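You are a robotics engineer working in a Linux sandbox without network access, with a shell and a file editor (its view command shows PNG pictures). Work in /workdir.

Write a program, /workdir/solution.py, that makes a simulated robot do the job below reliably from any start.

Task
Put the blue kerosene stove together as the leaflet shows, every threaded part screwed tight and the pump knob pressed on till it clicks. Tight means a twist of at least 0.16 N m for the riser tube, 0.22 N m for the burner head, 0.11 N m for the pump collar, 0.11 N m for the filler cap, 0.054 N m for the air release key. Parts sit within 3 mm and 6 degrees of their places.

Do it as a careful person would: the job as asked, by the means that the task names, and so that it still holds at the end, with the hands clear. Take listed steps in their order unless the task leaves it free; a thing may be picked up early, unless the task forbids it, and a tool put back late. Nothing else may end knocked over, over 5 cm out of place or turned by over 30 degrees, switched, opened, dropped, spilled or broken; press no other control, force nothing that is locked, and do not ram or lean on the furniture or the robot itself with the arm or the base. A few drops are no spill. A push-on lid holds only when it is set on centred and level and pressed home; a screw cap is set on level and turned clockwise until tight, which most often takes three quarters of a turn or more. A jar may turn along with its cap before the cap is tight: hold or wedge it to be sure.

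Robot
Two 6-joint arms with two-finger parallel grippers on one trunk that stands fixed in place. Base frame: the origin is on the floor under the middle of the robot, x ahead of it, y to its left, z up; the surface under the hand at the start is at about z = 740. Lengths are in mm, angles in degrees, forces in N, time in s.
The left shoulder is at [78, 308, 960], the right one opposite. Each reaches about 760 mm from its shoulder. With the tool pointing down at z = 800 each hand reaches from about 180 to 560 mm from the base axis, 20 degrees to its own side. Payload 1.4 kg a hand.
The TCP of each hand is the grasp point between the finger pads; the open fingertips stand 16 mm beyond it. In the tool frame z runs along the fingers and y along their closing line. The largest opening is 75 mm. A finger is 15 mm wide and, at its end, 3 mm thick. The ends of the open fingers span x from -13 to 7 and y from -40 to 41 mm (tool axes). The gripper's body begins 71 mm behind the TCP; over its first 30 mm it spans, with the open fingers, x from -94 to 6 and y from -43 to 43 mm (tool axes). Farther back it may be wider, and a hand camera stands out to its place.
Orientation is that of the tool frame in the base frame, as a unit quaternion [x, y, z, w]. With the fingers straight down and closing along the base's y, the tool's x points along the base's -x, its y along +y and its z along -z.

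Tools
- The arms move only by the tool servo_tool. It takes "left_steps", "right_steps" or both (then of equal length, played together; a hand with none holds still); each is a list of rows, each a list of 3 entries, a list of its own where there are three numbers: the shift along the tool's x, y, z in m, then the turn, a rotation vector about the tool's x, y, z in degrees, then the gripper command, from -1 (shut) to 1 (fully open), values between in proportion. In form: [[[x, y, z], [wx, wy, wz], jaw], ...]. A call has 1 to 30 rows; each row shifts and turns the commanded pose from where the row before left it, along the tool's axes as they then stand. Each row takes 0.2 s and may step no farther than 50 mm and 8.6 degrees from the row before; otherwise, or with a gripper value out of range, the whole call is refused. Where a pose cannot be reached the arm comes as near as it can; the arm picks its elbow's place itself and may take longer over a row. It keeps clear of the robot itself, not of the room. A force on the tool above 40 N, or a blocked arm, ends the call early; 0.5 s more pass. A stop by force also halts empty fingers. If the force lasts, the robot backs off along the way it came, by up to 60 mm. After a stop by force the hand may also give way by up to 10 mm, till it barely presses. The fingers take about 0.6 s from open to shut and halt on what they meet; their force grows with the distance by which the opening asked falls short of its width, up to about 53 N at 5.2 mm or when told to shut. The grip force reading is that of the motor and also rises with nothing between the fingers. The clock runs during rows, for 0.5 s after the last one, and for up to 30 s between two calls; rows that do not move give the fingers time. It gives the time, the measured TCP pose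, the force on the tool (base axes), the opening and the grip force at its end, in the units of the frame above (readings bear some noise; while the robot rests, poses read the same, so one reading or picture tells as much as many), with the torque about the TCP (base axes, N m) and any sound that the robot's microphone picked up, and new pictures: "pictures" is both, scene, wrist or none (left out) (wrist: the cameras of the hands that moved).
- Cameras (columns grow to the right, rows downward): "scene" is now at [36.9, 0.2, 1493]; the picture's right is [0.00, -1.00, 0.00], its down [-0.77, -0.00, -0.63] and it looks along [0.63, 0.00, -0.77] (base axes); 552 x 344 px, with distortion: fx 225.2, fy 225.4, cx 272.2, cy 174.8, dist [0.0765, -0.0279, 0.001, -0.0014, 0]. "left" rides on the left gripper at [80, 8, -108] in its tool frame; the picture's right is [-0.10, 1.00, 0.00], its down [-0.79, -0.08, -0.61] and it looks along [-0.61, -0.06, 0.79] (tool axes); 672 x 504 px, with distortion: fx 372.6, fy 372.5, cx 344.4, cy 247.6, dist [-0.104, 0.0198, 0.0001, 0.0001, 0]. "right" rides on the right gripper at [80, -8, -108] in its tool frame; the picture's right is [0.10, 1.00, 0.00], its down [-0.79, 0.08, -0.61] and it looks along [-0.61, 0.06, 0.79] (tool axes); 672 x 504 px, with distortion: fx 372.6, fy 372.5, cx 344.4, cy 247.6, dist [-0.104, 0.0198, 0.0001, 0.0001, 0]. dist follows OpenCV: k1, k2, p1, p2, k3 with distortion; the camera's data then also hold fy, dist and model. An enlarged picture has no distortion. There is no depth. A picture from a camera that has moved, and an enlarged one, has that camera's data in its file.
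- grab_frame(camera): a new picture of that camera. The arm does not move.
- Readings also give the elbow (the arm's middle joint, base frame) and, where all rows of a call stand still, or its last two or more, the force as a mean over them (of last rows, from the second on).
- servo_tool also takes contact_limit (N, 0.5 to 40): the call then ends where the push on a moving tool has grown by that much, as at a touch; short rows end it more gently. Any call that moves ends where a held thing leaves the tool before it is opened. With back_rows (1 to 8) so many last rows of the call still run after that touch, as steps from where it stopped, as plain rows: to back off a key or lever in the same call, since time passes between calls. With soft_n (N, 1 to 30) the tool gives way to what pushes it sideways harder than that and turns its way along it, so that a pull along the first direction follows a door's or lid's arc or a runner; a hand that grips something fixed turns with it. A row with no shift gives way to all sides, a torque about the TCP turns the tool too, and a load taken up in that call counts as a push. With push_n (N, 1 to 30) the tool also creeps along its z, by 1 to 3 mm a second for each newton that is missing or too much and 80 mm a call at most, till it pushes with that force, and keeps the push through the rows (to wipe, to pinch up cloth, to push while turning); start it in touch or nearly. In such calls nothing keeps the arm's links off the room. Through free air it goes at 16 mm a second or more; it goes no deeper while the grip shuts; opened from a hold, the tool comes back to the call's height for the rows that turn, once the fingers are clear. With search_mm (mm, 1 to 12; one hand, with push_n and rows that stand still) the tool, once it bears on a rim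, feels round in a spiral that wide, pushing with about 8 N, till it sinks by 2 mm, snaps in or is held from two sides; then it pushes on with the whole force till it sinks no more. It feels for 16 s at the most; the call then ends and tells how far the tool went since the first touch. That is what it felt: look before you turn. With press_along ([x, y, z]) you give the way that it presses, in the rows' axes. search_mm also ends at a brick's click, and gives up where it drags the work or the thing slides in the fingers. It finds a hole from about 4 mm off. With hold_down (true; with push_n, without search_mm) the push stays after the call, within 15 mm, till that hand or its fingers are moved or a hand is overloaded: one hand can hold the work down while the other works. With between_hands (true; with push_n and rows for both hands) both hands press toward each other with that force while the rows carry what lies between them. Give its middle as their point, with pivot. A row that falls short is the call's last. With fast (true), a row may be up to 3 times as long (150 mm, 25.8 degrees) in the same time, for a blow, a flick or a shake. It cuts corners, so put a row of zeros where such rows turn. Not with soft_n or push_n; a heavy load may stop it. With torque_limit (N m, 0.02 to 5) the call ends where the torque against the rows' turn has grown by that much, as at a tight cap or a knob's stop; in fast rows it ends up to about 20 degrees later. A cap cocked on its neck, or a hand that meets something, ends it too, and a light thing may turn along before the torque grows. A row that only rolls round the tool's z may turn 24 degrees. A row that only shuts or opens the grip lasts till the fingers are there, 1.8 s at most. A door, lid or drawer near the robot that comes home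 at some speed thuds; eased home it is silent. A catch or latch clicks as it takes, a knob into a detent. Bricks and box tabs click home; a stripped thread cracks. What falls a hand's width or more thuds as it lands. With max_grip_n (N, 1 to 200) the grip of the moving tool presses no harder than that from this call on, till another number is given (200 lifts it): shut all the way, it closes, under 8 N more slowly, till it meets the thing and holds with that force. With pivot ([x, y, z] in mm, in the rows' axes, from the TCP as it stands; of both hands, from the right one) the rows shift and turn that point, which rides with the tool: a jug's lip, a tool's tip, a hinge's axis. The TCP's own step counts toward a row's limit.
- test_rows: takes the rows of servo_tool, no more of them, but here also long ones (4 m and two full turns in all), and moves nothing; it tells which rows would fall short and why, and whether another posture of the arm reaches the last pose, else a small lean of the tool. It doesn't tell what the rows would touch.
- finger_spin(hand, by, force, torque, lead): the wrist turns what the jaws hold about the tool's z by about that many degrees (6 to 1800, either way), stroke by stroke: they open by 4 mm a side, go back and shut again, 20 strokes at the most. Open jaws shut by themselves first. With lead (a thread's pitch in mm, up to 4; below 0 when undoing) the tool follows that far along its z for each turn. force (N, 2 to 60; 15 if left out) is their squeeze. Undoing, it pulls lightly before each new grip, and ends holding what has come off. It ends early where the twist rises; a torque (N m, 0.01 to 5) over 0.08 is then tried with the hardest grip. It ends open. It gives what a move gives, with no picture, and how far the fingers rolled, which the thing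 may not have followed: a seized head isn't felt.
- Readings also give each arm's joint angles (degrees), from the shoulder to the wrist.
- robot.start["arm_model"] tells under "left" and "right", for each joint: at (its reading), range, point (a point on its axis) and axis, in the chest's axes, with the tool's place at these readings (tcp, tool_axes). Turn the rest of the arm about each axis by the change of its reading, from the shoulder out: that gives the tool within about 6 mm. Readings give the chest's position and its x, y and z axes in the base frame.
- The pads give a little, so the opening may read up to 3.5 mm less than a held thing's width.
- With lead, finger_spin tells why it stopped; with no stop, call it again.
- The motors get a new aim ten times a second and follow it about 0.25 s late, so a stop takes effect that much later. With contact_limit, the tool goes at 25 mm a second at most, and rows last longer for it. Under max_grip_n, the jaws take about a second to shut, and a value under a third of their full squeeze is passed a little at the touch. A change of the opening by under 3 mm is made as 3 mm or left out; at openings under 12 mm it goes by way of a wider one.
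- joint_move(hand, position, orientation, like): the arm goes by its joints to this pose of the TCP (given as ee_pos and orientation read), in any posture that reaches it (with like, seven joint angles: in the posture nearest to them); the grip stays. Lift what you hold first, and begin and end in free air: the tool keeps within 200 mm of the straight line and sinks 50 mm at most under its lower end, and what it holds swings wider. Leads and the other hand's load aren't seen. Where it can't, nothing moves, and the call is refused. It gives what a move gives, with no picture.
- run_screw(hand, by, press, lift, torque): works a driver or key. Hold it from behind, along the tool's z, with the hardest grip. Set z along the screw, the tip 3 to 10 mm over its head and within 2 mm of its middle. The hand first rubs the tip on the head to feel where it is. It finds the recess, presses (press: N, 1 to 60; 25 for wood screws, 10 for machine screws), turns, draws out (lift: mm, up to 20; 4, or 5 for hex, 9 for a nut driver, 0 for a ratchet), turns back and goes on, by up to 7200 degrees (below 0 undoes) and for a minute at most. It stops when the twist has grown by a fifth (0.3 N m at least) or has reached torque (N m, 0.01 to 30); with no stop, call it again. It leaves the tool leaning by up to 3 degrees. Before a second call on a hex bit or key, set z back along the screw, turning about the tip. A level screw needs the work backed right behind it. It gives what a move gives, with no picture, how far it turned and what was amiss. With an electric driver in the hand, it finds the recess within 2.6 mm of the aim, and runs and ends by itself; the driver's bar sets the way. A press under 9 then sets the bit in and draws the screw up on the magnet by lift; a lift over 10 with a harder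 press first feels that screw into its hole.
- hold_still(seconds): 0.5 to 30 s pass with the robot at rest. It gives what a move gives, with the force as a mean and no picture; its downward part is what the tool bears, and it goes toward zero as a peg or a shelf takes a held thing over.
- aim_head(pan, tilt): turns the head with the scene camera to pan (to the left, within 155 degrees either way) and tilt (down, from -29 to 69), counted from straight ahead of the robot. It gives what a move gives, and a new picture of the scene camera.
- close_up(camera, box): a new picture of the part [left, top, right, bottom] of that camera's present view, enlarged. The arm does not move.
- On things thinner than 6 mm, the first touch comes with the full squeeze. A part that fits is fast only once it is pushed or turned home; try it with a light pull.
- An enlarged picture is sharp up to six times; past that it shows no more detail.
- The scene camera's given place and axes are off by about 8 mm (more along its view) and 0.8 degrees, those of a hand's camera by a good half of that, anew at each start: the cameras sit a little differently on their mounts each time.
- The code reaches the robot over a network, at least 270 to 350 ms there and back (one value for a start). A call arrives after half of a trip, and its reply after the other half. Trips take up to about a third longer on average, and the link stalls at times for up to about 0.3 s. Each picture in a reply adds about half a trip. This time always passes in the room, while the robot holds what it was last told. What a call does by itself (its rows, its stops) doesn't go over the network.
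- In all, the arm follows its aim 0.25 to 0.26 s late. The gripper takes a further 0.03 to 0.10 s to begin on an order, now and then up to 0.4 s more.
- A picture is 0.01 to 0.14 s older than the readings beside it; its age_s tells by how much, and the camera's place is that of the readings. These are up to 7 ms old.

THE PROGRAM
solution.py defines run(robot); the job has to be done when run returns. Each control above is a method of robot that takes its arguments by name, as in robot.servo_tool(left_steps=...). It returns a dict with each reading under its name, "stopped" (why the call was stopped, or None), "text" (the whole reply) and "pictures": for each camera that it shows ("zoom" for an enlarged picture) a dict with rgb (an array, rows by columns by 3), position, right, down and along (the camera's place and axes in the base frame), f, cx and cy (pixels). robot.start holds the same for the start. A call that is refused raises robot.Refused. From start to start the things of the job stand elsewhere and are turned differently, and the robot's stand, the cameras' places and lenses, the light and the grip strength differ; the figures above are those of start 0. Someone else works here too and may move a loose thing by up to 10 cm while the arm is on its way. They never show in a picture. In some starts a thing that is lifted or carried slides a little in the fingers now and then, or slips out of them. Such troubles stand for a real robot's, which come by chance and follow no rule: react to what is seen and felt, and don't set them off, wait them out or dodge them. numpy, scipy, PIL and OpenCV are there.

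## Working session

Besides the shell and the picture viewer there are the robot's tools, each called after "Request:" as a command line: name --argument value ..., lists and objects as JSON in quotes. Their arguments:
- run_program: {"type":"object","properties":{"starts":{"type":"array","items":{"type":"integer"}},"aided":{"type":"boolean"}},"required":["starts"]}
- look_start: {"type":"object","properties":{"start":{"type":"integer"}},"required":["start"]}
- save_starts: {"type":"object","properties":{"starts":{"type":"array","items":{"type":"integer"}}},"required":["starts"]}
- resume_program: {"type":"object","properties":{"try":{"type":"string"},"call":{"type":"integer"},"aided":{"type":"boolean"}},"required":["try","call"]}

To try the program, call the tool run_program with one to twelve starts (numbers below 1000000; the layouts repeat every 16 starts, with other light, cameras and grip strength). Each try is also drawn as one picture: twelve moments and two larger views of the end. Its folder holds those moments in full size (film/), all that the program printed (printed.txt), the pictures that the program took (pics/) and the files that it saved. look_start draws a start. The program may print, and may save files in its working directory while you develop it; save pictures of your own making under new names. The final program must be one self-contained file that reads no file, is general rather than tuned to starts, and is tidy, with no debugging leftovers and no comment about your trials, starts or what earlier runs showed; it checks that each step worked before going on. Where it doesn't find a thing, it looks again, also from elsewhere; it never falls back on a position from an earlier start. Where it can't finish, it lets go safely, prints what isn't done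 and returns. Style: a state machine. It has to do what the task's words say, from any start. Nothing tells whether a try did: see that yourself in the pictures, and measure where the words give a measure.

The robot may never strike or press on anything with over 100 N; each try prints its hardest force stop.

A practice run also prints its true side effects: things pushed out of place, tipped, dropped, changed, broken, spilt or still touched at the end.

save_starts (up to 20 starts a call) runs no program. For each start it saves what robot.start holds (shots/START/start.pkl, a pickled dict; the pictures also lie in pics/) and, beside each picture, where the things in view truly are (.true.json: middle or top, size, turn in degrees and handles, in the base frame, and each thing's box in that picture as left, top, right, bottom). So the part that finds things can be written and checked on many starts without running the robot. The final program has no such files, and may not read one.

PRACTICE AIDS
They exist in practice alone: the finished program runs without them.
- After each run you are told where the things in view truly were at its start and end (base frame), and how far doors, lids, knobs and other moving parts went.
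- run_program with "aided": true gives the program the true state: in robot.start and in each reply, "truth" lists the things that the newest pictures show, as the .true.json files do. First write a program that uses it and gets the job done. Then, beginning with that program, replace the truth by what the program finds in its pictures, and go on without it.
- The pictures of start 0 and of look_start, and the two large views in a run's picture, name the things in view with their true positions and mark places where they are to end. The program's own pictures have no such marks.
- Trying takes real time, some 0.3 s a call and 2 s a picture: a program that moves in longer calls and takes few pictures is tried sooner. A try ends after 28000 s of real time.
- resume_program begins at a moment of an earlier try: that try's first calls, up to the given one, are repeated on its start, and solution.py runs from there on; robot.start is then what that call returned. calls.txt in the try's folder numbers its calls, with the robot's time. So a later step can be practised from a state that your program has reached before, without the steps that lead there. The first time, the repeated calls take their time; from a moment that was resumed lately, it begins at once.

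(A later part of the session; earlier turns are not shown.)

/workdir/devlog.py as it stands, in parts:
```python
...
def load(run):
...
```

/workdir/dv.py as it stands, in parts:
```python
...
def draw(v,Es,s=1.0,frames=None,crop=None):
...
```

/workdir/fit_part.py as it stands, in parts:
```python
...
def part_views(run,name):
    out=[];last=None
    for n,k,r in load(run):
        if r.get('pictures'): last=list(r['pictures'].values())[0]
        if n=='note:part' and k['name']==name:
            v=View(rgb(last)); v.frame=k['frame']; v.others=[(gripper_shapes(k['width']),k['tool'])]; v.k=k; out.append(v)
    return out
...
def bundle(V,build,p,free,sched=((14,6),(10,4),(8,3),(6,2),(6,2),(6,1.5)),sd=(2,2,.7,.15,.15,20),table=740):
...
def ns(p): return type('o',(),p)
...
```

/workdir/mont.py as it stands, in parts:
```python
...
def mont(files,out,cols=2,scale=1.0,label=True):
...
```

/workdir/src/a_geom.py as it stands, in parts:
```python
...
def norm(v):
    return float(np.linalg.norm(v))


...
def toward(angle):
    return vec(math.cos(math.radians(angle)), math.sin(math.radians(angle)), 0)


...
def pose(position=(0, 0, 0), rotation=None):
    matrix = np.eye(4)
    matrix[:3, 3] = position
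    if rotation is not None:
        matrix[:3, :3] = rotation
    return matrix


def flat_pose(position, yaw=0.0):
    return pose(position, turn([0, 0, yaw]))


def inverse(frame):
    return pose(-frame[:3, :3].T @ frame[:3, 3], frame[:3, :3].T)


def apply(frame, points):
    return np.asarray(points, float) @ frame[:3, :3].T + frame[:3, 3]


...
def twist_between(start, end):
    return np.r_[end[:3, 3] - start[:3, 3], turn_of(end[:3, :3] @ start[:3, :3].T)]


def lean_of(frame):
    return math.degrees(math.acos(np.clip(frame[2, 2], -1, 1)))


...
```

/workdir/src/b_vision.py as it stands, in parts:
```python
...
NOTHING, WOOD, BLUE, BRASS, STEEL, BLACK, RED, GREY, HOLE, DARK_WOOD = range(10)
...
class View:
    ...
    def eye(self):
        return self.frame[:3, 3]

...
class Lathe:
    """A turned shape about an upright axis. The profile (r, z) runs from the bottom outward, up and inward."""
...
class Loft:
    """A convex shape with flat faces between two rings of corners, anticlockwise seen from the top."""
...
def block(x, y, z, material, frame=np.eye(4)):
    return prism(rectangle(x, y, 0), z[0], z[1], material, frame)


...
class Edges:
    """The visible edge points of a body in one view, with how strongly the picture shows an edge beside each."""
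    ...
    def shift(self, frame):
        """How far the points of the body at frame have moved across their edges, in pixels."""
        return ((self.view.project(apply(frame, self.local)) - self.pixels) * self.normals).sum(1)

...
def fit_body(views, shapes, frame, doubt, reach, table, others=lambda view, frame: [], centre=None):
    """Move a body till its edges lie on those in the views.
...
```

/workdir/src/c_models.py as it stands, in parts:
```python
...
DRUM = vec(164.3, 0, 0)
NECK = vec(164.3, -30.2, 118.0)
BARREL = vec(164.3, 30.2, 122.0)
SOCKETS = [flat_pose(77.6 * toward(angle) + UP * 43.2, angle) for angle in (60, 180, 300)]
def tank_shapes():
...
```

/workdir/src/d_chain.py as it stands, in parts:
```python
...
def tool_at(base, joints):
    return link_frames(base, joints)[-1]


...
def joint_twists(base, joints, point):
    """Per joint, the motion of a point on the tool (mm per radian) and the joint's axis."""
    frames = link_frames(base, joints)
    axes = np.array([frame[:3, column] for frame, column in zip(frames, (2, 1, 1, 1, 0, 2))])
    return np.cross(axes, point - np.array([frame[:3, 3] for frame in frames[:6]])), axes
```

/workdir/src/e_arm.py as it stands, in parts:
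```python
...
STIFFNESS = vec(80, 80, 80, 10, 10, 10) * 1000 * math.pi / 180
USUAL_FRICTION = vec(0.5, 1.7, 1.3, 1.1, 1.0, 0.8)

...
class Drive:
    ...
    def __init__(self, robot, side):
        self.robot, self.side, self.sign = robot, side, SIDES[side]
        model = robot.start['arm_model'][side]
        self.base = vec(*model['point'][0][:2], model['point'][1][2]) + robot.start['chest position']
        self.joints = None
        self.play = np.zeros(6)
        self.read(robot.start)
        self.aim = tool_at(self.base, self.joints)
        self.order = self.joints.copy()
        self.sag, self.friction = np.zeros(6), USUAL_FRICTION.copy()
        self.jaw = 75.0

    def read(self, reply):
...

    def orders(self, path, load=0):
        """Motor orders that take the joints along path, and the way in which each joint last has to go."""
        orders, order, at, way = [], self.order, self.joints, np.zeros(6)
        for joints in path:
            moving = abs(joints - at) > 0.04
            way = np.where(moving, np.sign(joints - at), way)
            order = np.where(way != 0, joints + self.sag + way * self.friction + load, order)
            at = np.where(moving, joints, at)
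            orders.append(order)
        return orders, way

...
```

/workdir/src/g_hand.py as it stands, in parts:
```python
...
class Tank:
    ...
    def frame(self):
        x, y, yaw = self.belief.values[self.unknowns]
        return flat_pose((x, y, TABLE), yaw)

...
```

View /workdir/v/a.png

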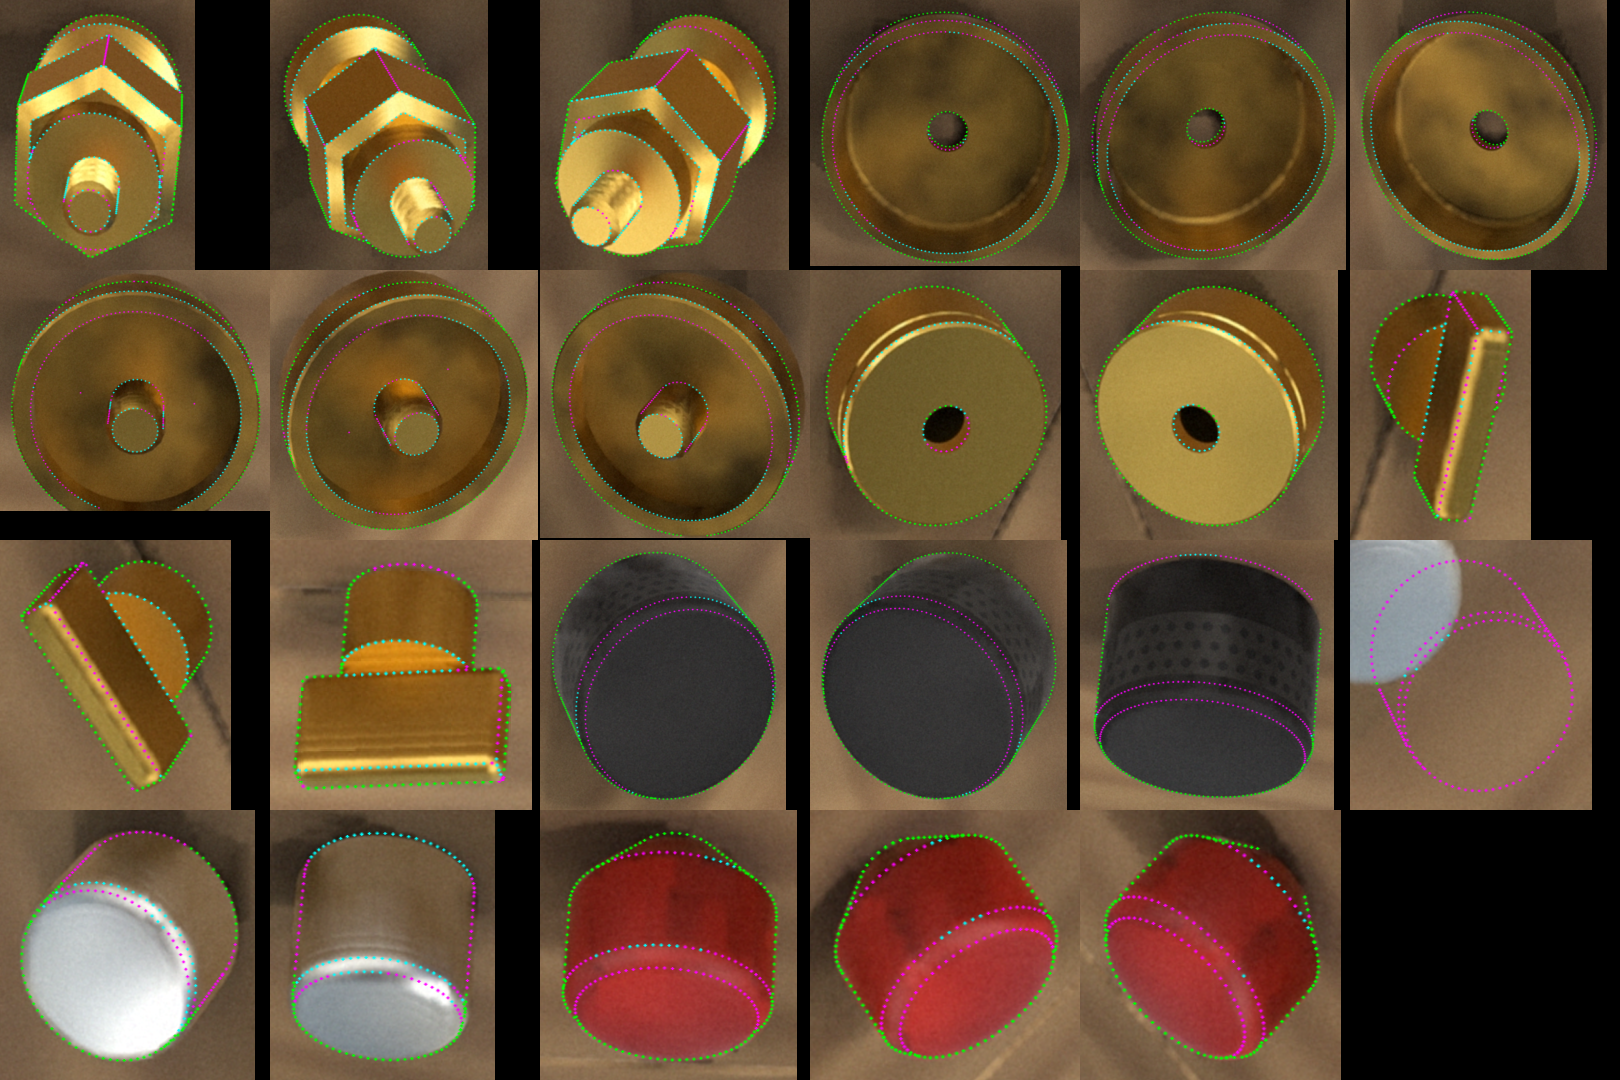

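```bash
cd /workdir && cat > t1.py <<'EOF'
from fit_part import *
V=part_views(12,'pump plunger')+part_views(12,'stove leg')
def rack(g):
    S=[block((-g.l,g.l),(g.y0,g.y1),(0,g.zb),DARK_WOOD),block((-g.l,g.l),(g.u0,g.u1),(g.zb,g.top),DARK_WOOD),
       Lathe([(g.rh,0),(g.rh,.02),(0,.02)],HOLE,(75,g.yh,g.top),rims=[1]),Lathe([(g.rr,g.top),(g.rr,g.zp),(0,g.zp)],STEEL,(75,g.yh,0),rims=[1])]
    for x in(25,-25,-75):
        F=flat_pose((x,g.yh,9),-90)
        S+=[block((-g.a,g.a),(-g.b,g.b),(0,g.H),BLACK,F),block((-g.L,-g.a),(-g.c,g.c),(g.z0,g.z1),BLACK,F)]
    return S
p=dict(l=100,y0=-42.5,y1=42.5,zb=9,u0=-27,u1=7,top=38,rh=8,yh=-10,rr=3,zp=110,a=4.5,b=3.5,H=154,L=32.5,c=3,z0=138,z1=146)
build=lambda p:rack(ns(p))
for v in V:
    v.T=fit_body([v],build(p),flat_pose((412+5,333+4,740),-80),[6,6,.5,.1,.1,2],10,740,lambda v,f:v.others).frame
bundle(V,build,p,[k for k in p if k not in('l',)],sched=((30,14),(24,10),(14,6),(10,4),(8,3),(6,2),(6,2),(6,1.5)),sd=(3,3,1.5,.4,.4,5))
mont([draw(v,[Edges(v,build(p),v.T,v.others,740,6)],0.8) for v in V],'v/a.png',3)
EOF
python3 t1.py
```

```text
rms 0.68 2750 l=100.00, y0=-40.15, y1=44.06, zb=8.10, u0=-26.24, u1=5.57, top=37.23, rh=7.76, yh=-10.44, rr=2.90, zp=108.54, a=4.96, b=3.84, H=154.82, L=31.60, c=3.80, z0=135.00, z1=143.99
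    [415.48 335.92 738.75] -79.8 0.4
    [415.64 334.87 741.91] -79.5 0.8
    [415.8  334.48 740.52] -80.4 1.0
    [418.09 334.87 735.23] -80.6 0.5
    [418.12 335.52 737.26] -80.7 0.4
    [419.06 335.83 737.49] -80.3 0.3
```

View /workdir/v/a.png

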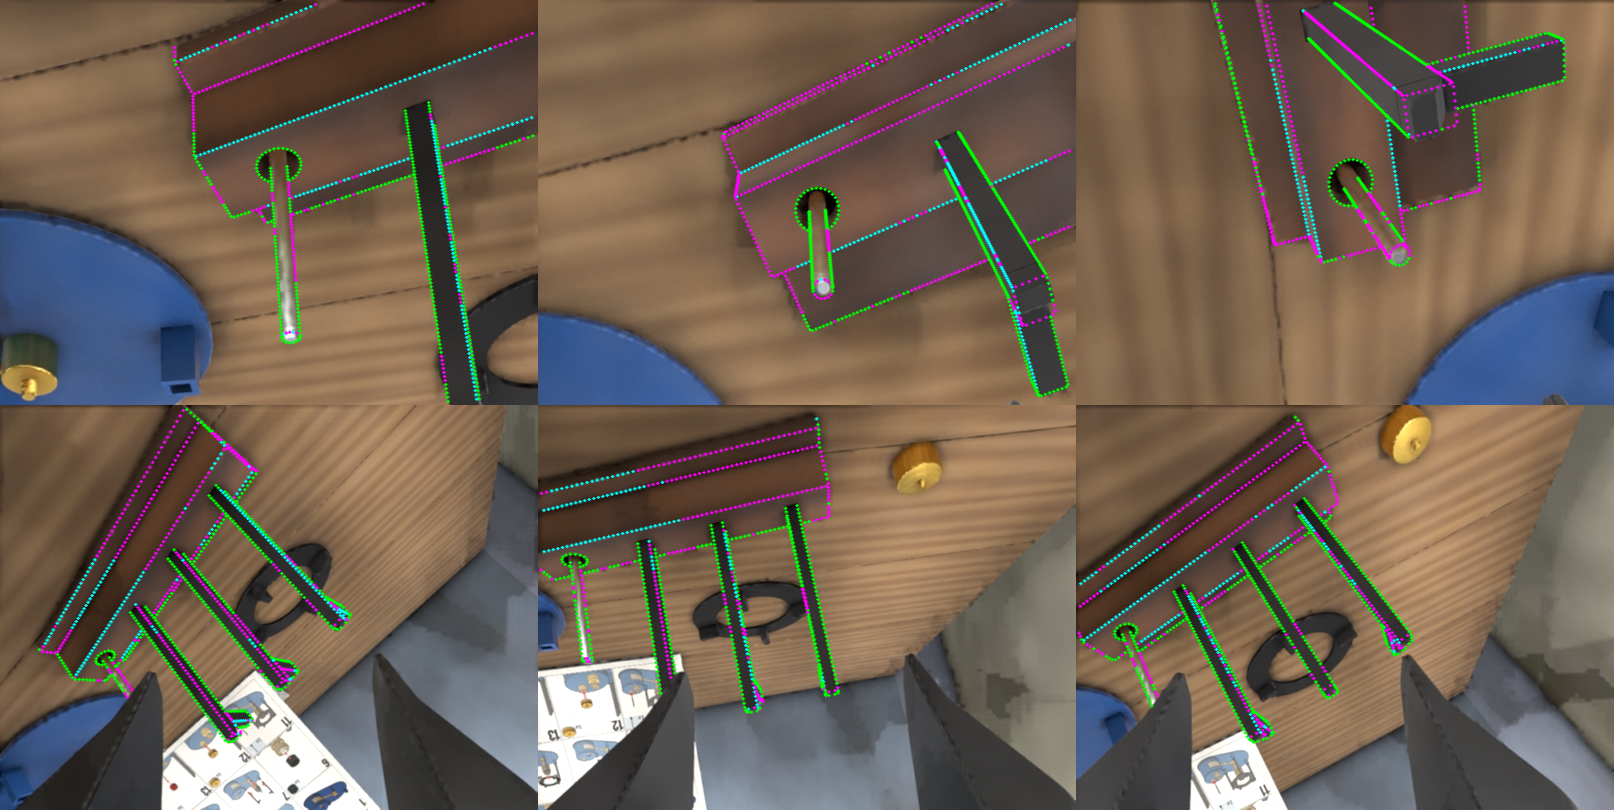

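```bash
cd /workdir && cat >> src/c_models.py <<'EOF'


def hexagon(across, z):
    return [across / math.sqrt(3) * toward(angle) + UP * z for angle in range(30, 390, 60)]


class Kind:
    """A sort of part. It is pinched at height pinch, across width; period is the turn after which it looks the same.

    Its posts (x, y, z, radius) are upright cylinders that stand for it in checks of clearance.
    """

    def __init__(self, name, shapes, radius, height, pinch, width=None, period=0, posts=None):
        self.name, self.shapes, self.radius, self.height = name, shapes, radius, height
        self.pinch, self.width, self.period = pinch, width or 2 * radius, period
        self.posts = np.array(posts or [(0, 0, 0, radius), (0, 0, height, radius)], float)
        self.material = shapes[0].material
        self.middle = UP * height / 2


RISER = Kind('riser tube', [
    Lathe([(13.3, 0), (13.3, 6.1), (9, 10), (9, 18.8)], BRASS, rims=[0, 1]),
    Loft(hexagon(25.4, 18.8), hexagon(25.4, 37), BRASS), Loft(hexagon(25.4, 37), hexagon(20.8, 39.1), BRASS, False),
    Lathe([(10.1, 39.1), (10.1, 45.3), (3.9, 45.3), (3.9, 56.2), (3, 57), (0, 57)], BRASS, rims=[1, 2, 4])],
    14.7, 57, 26, 25.4, 60, [(0, 0, 0, 14), (0, 0, 45, 14), (0, 0, 57, 4)])
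CUP = Kind('priming cup', [
    Lathe([(4.1, 0), (21, 0), (25.1, 6.9), (25.1, 13), (23, 13), (19, 2), (4.1, 2), (4.1, 0)], BRASS,
          rims=[0, 2, 3, 4, 6])], 25.1, 13, 10)
HEAD = Kind('burner head', [
    Lathe([(12, 0), (12, 24), (25.15, 33.6), (25.15, 40.3), (21.4, 40.3), (21.4, 32.7), (5.55, 32.7), (5.55, 45),
           (4.5, 46), (0, 46)], BRASS, rims=[2, 3, 4, 6, 8])], 25.15, 46, 35,
    posts=[(0, 0, 0, 25), (0, 0, 40.3, 25), (0, 0, 46, 6)])
INNER_CAP = Kind('inner burner cap', [
    Lathe([(10.7, 0), (10.7, 16.3), (9.3, 18), (0, 18)], STEEL, rims=[0, 1])], 10.7, 18, 16)
OUTER_CAP = Kind('outer burner cap', [
    Lathe([(20.7, 0), (20.7, 25.3), (19.4, 28), (0, 28)], BLACK, rims=[0, 1, 2])], 20.7, 28, 18)
LEG = Kind('leg', [
    block((-4.9, 4.9), (-3.8, 3.8), (0, 154.5), BLACK), block((-31.6, -4.9), (-3.8, 3.8), (135, 144), BLACK)],
    6, 154.5, 135, 7.6, 360, [(0, 0, z, 6) for z in range(0, 150, 14)] + [(0, 0, 154.5, 6)]
    + [(x, 0, 144, 5.5) for x in (-10, -19, -28)])
RING = Kind('pot ring', [Lathe([(45, 0), (70, 0), (70, 7), (45, 7), (45, 0)], BLACK)]
            + [block((45, 70), (-4, 4), (7, 20), BLACK, flat_pose((0, 0, 0), angle)) for angle in range(0, 360, 90)],
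            70, 20, 9, 25, 90, [(*57.5 * toward(a)[:2], 7 if a % 90 else 20, 13.5) for a in range(0, 360, 10)])
FILLER_CAP = Kind('filler cap', [
    Lathe([(16.5, 0), (16.5, 17), (2.5, 17), (2.5, 24), (0, 24)], BRASS, rims=[0, 1, 3])], 16.5, 24, 10,
    posts=[(0, 0, 0, 16.5), (0, 0, 17, 16.5), (0, 0, 24, 3)])
KEY = Kind('air release key', [
    Lathe([(7.4, 0), (7.4, 9.5), (0, 9.5)], BRASS), block((-11.6, 11.6), (-2.1, 2.1), (10.3, 22), BRASS)],
    12, 22, 19, 4.2, 180)
PLUNGER = Kind('pump plunger', [
    Lathe([(2.9, 8), (2.9, 99), (0, 99)], STEEL, rims=[1]), Lathe([(0, 0), (7.3, 0), (7.3, 8), (0, 8)], BLACK)],
    7.4, 99, 84, 5.8, posts=[(0, 0, 0, 7.4), (0, 0, 8, 7.4)] + [(0, 0, z, 3) for z in range(19, 100, 10)])
COLLAR = Kind('pump collar', [
    Lathe([(16, 0), (16, 14.5), (15.6, 15), (3.65, 15), (3.65, 5)], BRASS, rims=[0, 1, 3])], 16, 15, 10)
KNOB = Kind('pump knob', [
    Lathe([(5.1, 0), (12.9, 7.7), (12.9, 20), (11.3, 22), (0, 22)], RED, rims=[0, 1, 2, 3])], 12.9, 22, 14)
RACK = Kind('rack', [
    block((-100, 100), (-29.7, 54.5), (0, 8.1), DARK_WOOD), block((-100, 100), (-15.8, 16), (8.1, 37.3), DARK_WOOD),
    Lathe([(7.75, 0), (7.75, 0.02), (0, 0.02)], HOLE, (75, 0, 37.3), rims=[1])], 110, 37.3, 0, period=360,
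    posts=[(x, 0, 37.3, 20) for x in range(-88, 89, 22)] + [(x, y, 8.1, 26) for x in range(-80, 81, 32) for y in (-8, 33)])
RACK_LEGS = [flat_pose((x, 0, 9), -90) for x in (25, -25, -75)]
RACK_PLUNGER = pose((75, 0, 10))
TANK = Kind('tank', tank_shapes(), 165, 122, 0, period=360, posts=[
    (0, 0, 9.4, 94), (82, 0, 9.4, 80), (*DRUM[:2], 9.4, 66.3), (*DRUM[:2], 104, 61.7), (*NECK, 10.3), (*BARREL, 11),
    (0, 0, 30.7, 13.6), (0, 0, 39, 4)] + [(*socket[:3, 3], 10) for socket in SOCKETS]
    + [(x, 0, 24.6, 6) for x in range(20, 105, 10)])


class Thing:
    """A part and where it is, or is thought to be."""

    def __init__(self, kind, frame):
        self.kind, self.frame = kind, frame

    @property
    def place(self):
        return self.frame[:3, 3]

    @property
    def posts(self):
        posts = np.c_[apply(self.frame, self.kind.posts[:, :3]), self.kind.posts[:, 3]]
        posts[:, 2] += posts[:, 3] * math.sin(math.radians(lean_of(self.frame)))
        return posts


def hull_points(width):
    """Points on the outside of the gripper and its camera, about 10 mm apart where they may come near things."""
    points = []
    for z in np.r_[15.5, 8, np.arange(-2.7, -57, -9)]:
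        back = np.interp(-z, [-15.5, 2.7, 45, 57], [-7, -21.6, -58.8, -75])
        outer = np.interp(-z, [-15.5, 2.7, 45, 57], [2.8, 6.6, 20.3, 26])
        for x in np.linspace(back, 5.6, int((5.6 - back) / 10) + 2):
            points += [(x, side * (width / 2 + y), z) for side in (1, -1) for y in (0, outer)]
    across = max(width / 2 + 29, 46)
    points += [(x, y, -60) for x in np.linspace(-94, 7, 8) for y in np.linspace(-across, across, 9)]
    points += [(x, y, z) for x in (-94, -44, 7) for y in (-44, 0, 44) for z in (-85, -110, -140, -175)]
    points += [(x, y, z) for x in (40, 62, 80, 98) for y in (-24, 0, 24) for z in (-90, -125)]
    return np.array(points)


def gap_between(points, posts):
    """The least distance from points (x, y, z, radius) to posts; below zero where they overlap."""
    if not len(posts):
        return 1e3
    side = np.hypot(points[:, None, 0] - posts[:, 0], points[:, None, 1] - posts[:, 1]) - posts[:, 3] - points[:, 3:]
    over = points[:, None, 2] - posts[:, 2]
    return float((np.hypot(np.maximum(side, 0), np.maximum(over, 0)) + np.minimum(np.maximum(side, over), 0)).min())
EOF
python3 - <<'EOF'
s=open('/workdir/src/e_arm.py').read()
a=s.index("    def orders(self")
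s=s[:a]+'''    def load_for(self, joints, force, torque=(0, 0, 0)):
        """By how much the motors must lead for the tool to give this force (N) and torque (N m)."""
        shifts, axes = joint_twists(self.base, joints, tool_at(self.base, joints)[:3, 3])
        return (shifts @ force + axes @ torque * 1000) / STIFFNESS

    def force_for(self, shift):
        """The force that would move the free tool by shift."""
        shifts, _ = joint_twists(self.base, self.joints, tool_at(self.base, self.joints)[:3, 3])
        return np.linalg.solve(np.radians(shifts.T / STIFFNESS) @ shifts, shift)

    def orders(self, path):
        """Motor orders that take the joints along path; each joint is led by its friction, the way it has to go."""
        orders, at, before = [], self.joints, self.joints
        for index, joints in enumerate(path):
            moving = abs(joints - at) > 0.04
            self.way = np.where(moving, np.sign(joints - at), self.way)
            pace = (joints - before) * TRAILING * (index < len(path) - 1)
            orders.append(joints + self.sag + self.way * self.friction + pace)
            at, before = np.where(moving, joints, at), joints
        return orders

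    def rows(self, orders, jaw=None, counts=None, fast=False):
        rows = []
        self.jaw = self.jaw if jaw is None else jaw
        for order, count in zip(orders, self.row_counts(orders, fast) if counts is None else counts):
            for part in np.linspace(self.order, order, count + 1)[1:]:
                aim = tool_at(self.base, part)
                step = twist_between(np.eye(4), inverse(self.aim) @ aim)
                rows.append([(step[:3] / 1000).tolist(), step[3:].tolist(), float(np.clip(self.jaw / 37.5 - 1, -1, 1))])
                self.aim = aim
            self.order = order
        return rows

    def row_counts(self, orders, fast=False):
        aims = [self.aim] + [tool_at(self.base, order) for order in orders]
        steps = [twist_between(*pair) / (3 if fast else 1) for pair in zip(aims, aims[1:])]
        return [int(max(norm(step[:3]) / 45, norm(step[3:]) / 8)) + 1 for step in steps]

    def send(self, rows, **options):
        play_rows({self: rows}, **options)

    def halt(self):
        self.order, self.aim, self.way = self.joints, tool_at(self.base, self.joints), np.zeros(6)

    def follow(self, path, jaw=None, fast=False, before=()):
        """Go along a path through free air, and learn from where the joints come to rest."""
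        start = self.joints
        orders = self.orders(path)
        self.send(list(before) + self.rows(orders + orders[-1:], jaw, fast=fast), fast=fast)
        if not self.reply['stopped']:
            miss = np.clip(path[-1] - self.joints, -1.5, 1.5) * (abs(self.joints - start) > 0.5)
            self.sag += 0.4 * miss
            self.friction = np.clip(self.friction + 0.3 * miss * self.way, 0.4 * USUAL_FRICTION, 1.6 * USUAL_FRICTION)

    def settle(self, joints):
        """Come to rest at joints with a fading tremble, which takes the joints through their friction."""
        swings = np.linspace(3.5, 1, 10) * (-1) ** np.arange(10) * np.r_[0.5, np.ones(8), 0.5]
        orders = [joints + self.sag + swing * TREMBLE for swing in np.r_[swings, 0]]
        self.send(self.rows(orders, fast=True), fast=True)
        self.way = np.zeros(6)
        self.sag += 0.7 * np.clip(joints - self.joints, -1, 1)


def play_rows(rows_of, **options):
    """Play the rows of one arm or of both together; a stop ends them."""
    robot, count = next(iter(rows_of)).robot, max(len(rows) for rows in rows_of.values())
    for first in range(0, count, 30):
        reply = robot.servo_tool(**{arm.side + '_steps': rows[first:first + 30] for arm, rows in rows_of.items()},
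                                 **options)
        for arm in rows_of:
            arm.read(reply)
            if reply['stopped']:
                arm.halt()
        if reply['stopped']:
            print('stopped:', reply['stopped'])
            break
'''
s=s.replace("USUAL_FRICTION = vec(0.5, 1.7, 1.3, 1.1, 1.0, 0.8)","""USUAL_FRICTION = vec(0.4, 1.5, 1.3, 1.1, 1.05, 0.8)
TREMBLE = vec(0.5, 1.7, -1.3, 1.1, 1.0, 0.8)
TRAILING = vec(0, 0, 0, 0.4, 0.4, 0.4)""")
s=s.replace("""        self.aim = tool_at(self.base, self.joints)
        self.order = self.joints.copy()
        self.sag, self.friction = np.zeros(6), USUAL_FRICTION.copy()""","""        self.halt()
        self.sag, self.friction = vec(0, 0, -0.5, 0.3, 0, 0), USUAL_FRICTION.copy()""")
open('/workdir/src/e_arm.py','w').write(s)
EOF
python3 - <<'EOF'
import sys; sys.path.insert(0,'/workdir')
from dv import *
from d_chain import *
import pickle
# initial command vs measured pose: at == commanded?
for s in range(4):
    d=pickle.load(open(f'/workdir/shots/{s}/start.pkl','rb'))
    for h in('left','right'): print(np.array(d['arm_model'][h]['at'])-d[h+'_joint angles'])
L=load(12)
for n,k,r in L:
    if r.get('stopped'): print(r['text'][:400]); print(k['right_steps']); break
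EOF
```

```text
[-0.02  0.    0.    0.    0.03 -0.01 -0.03]
[-0.02 -0.02  0.    0.    0.04  0.02  0.04]
[ 0.02  0.    0.    0.03  0.04 -0.04 -0.02]
[ 0.02  0.01  0.    0.02  0.   -0.03  0.05]
[ 0.05  0.02  0.   -0.01  0.02  0.04 -0.05]
[ 0.    0.02  0.   -0.03  0.02 -0.03  0.  ]
[ 0.04 -0.02  0.    0.01  0.03 -0.04  0.  ]
[-0.03  0.01  0.    0.    0.02  0.   -0.01]
time_s: 267.7
left_ee_pos: [326.8, 334.1, 1016.9]
left_orientation: [-0.11, 0.968, 0.22, 0.042]
left_wrist_force: [-0.7, 0.1, 0.0]
left_wrist_torque: [-0.01, -0.01, -0.03]
left_grip_width: 74.9
left_grip_force: 0.1
left_joint angles: [5.6, 7.7, 0.0, 90.4, 82.5, 115.9, 18.7]
left_elbow: [115.3, 295.0, 1222.0]
right_ee_pos: [465.1, -60.9, 857.1]
right_orientation: [-0.272, 0.934, 0.029, 0.23]
right_
[[[0.02956647963371995, 0.005052789808833751, -0.004644411622174175], [-1.0428567216274875, 6.728979082954443, 0.4691273367390517], -1.0], [[-0.017123677016806397, 0.0005517088821840162, 0.0028619741286411227], [-0.06987325561830797, -4.368478361769344, -0.4582177693826802], -1.0], [[0.0011751538450406826, -0.00673987872093764, -1.9831895399420317e-06], [2.49005577320483, -0.06152327354050565, -0.006993026633484216], -1.0]]
```

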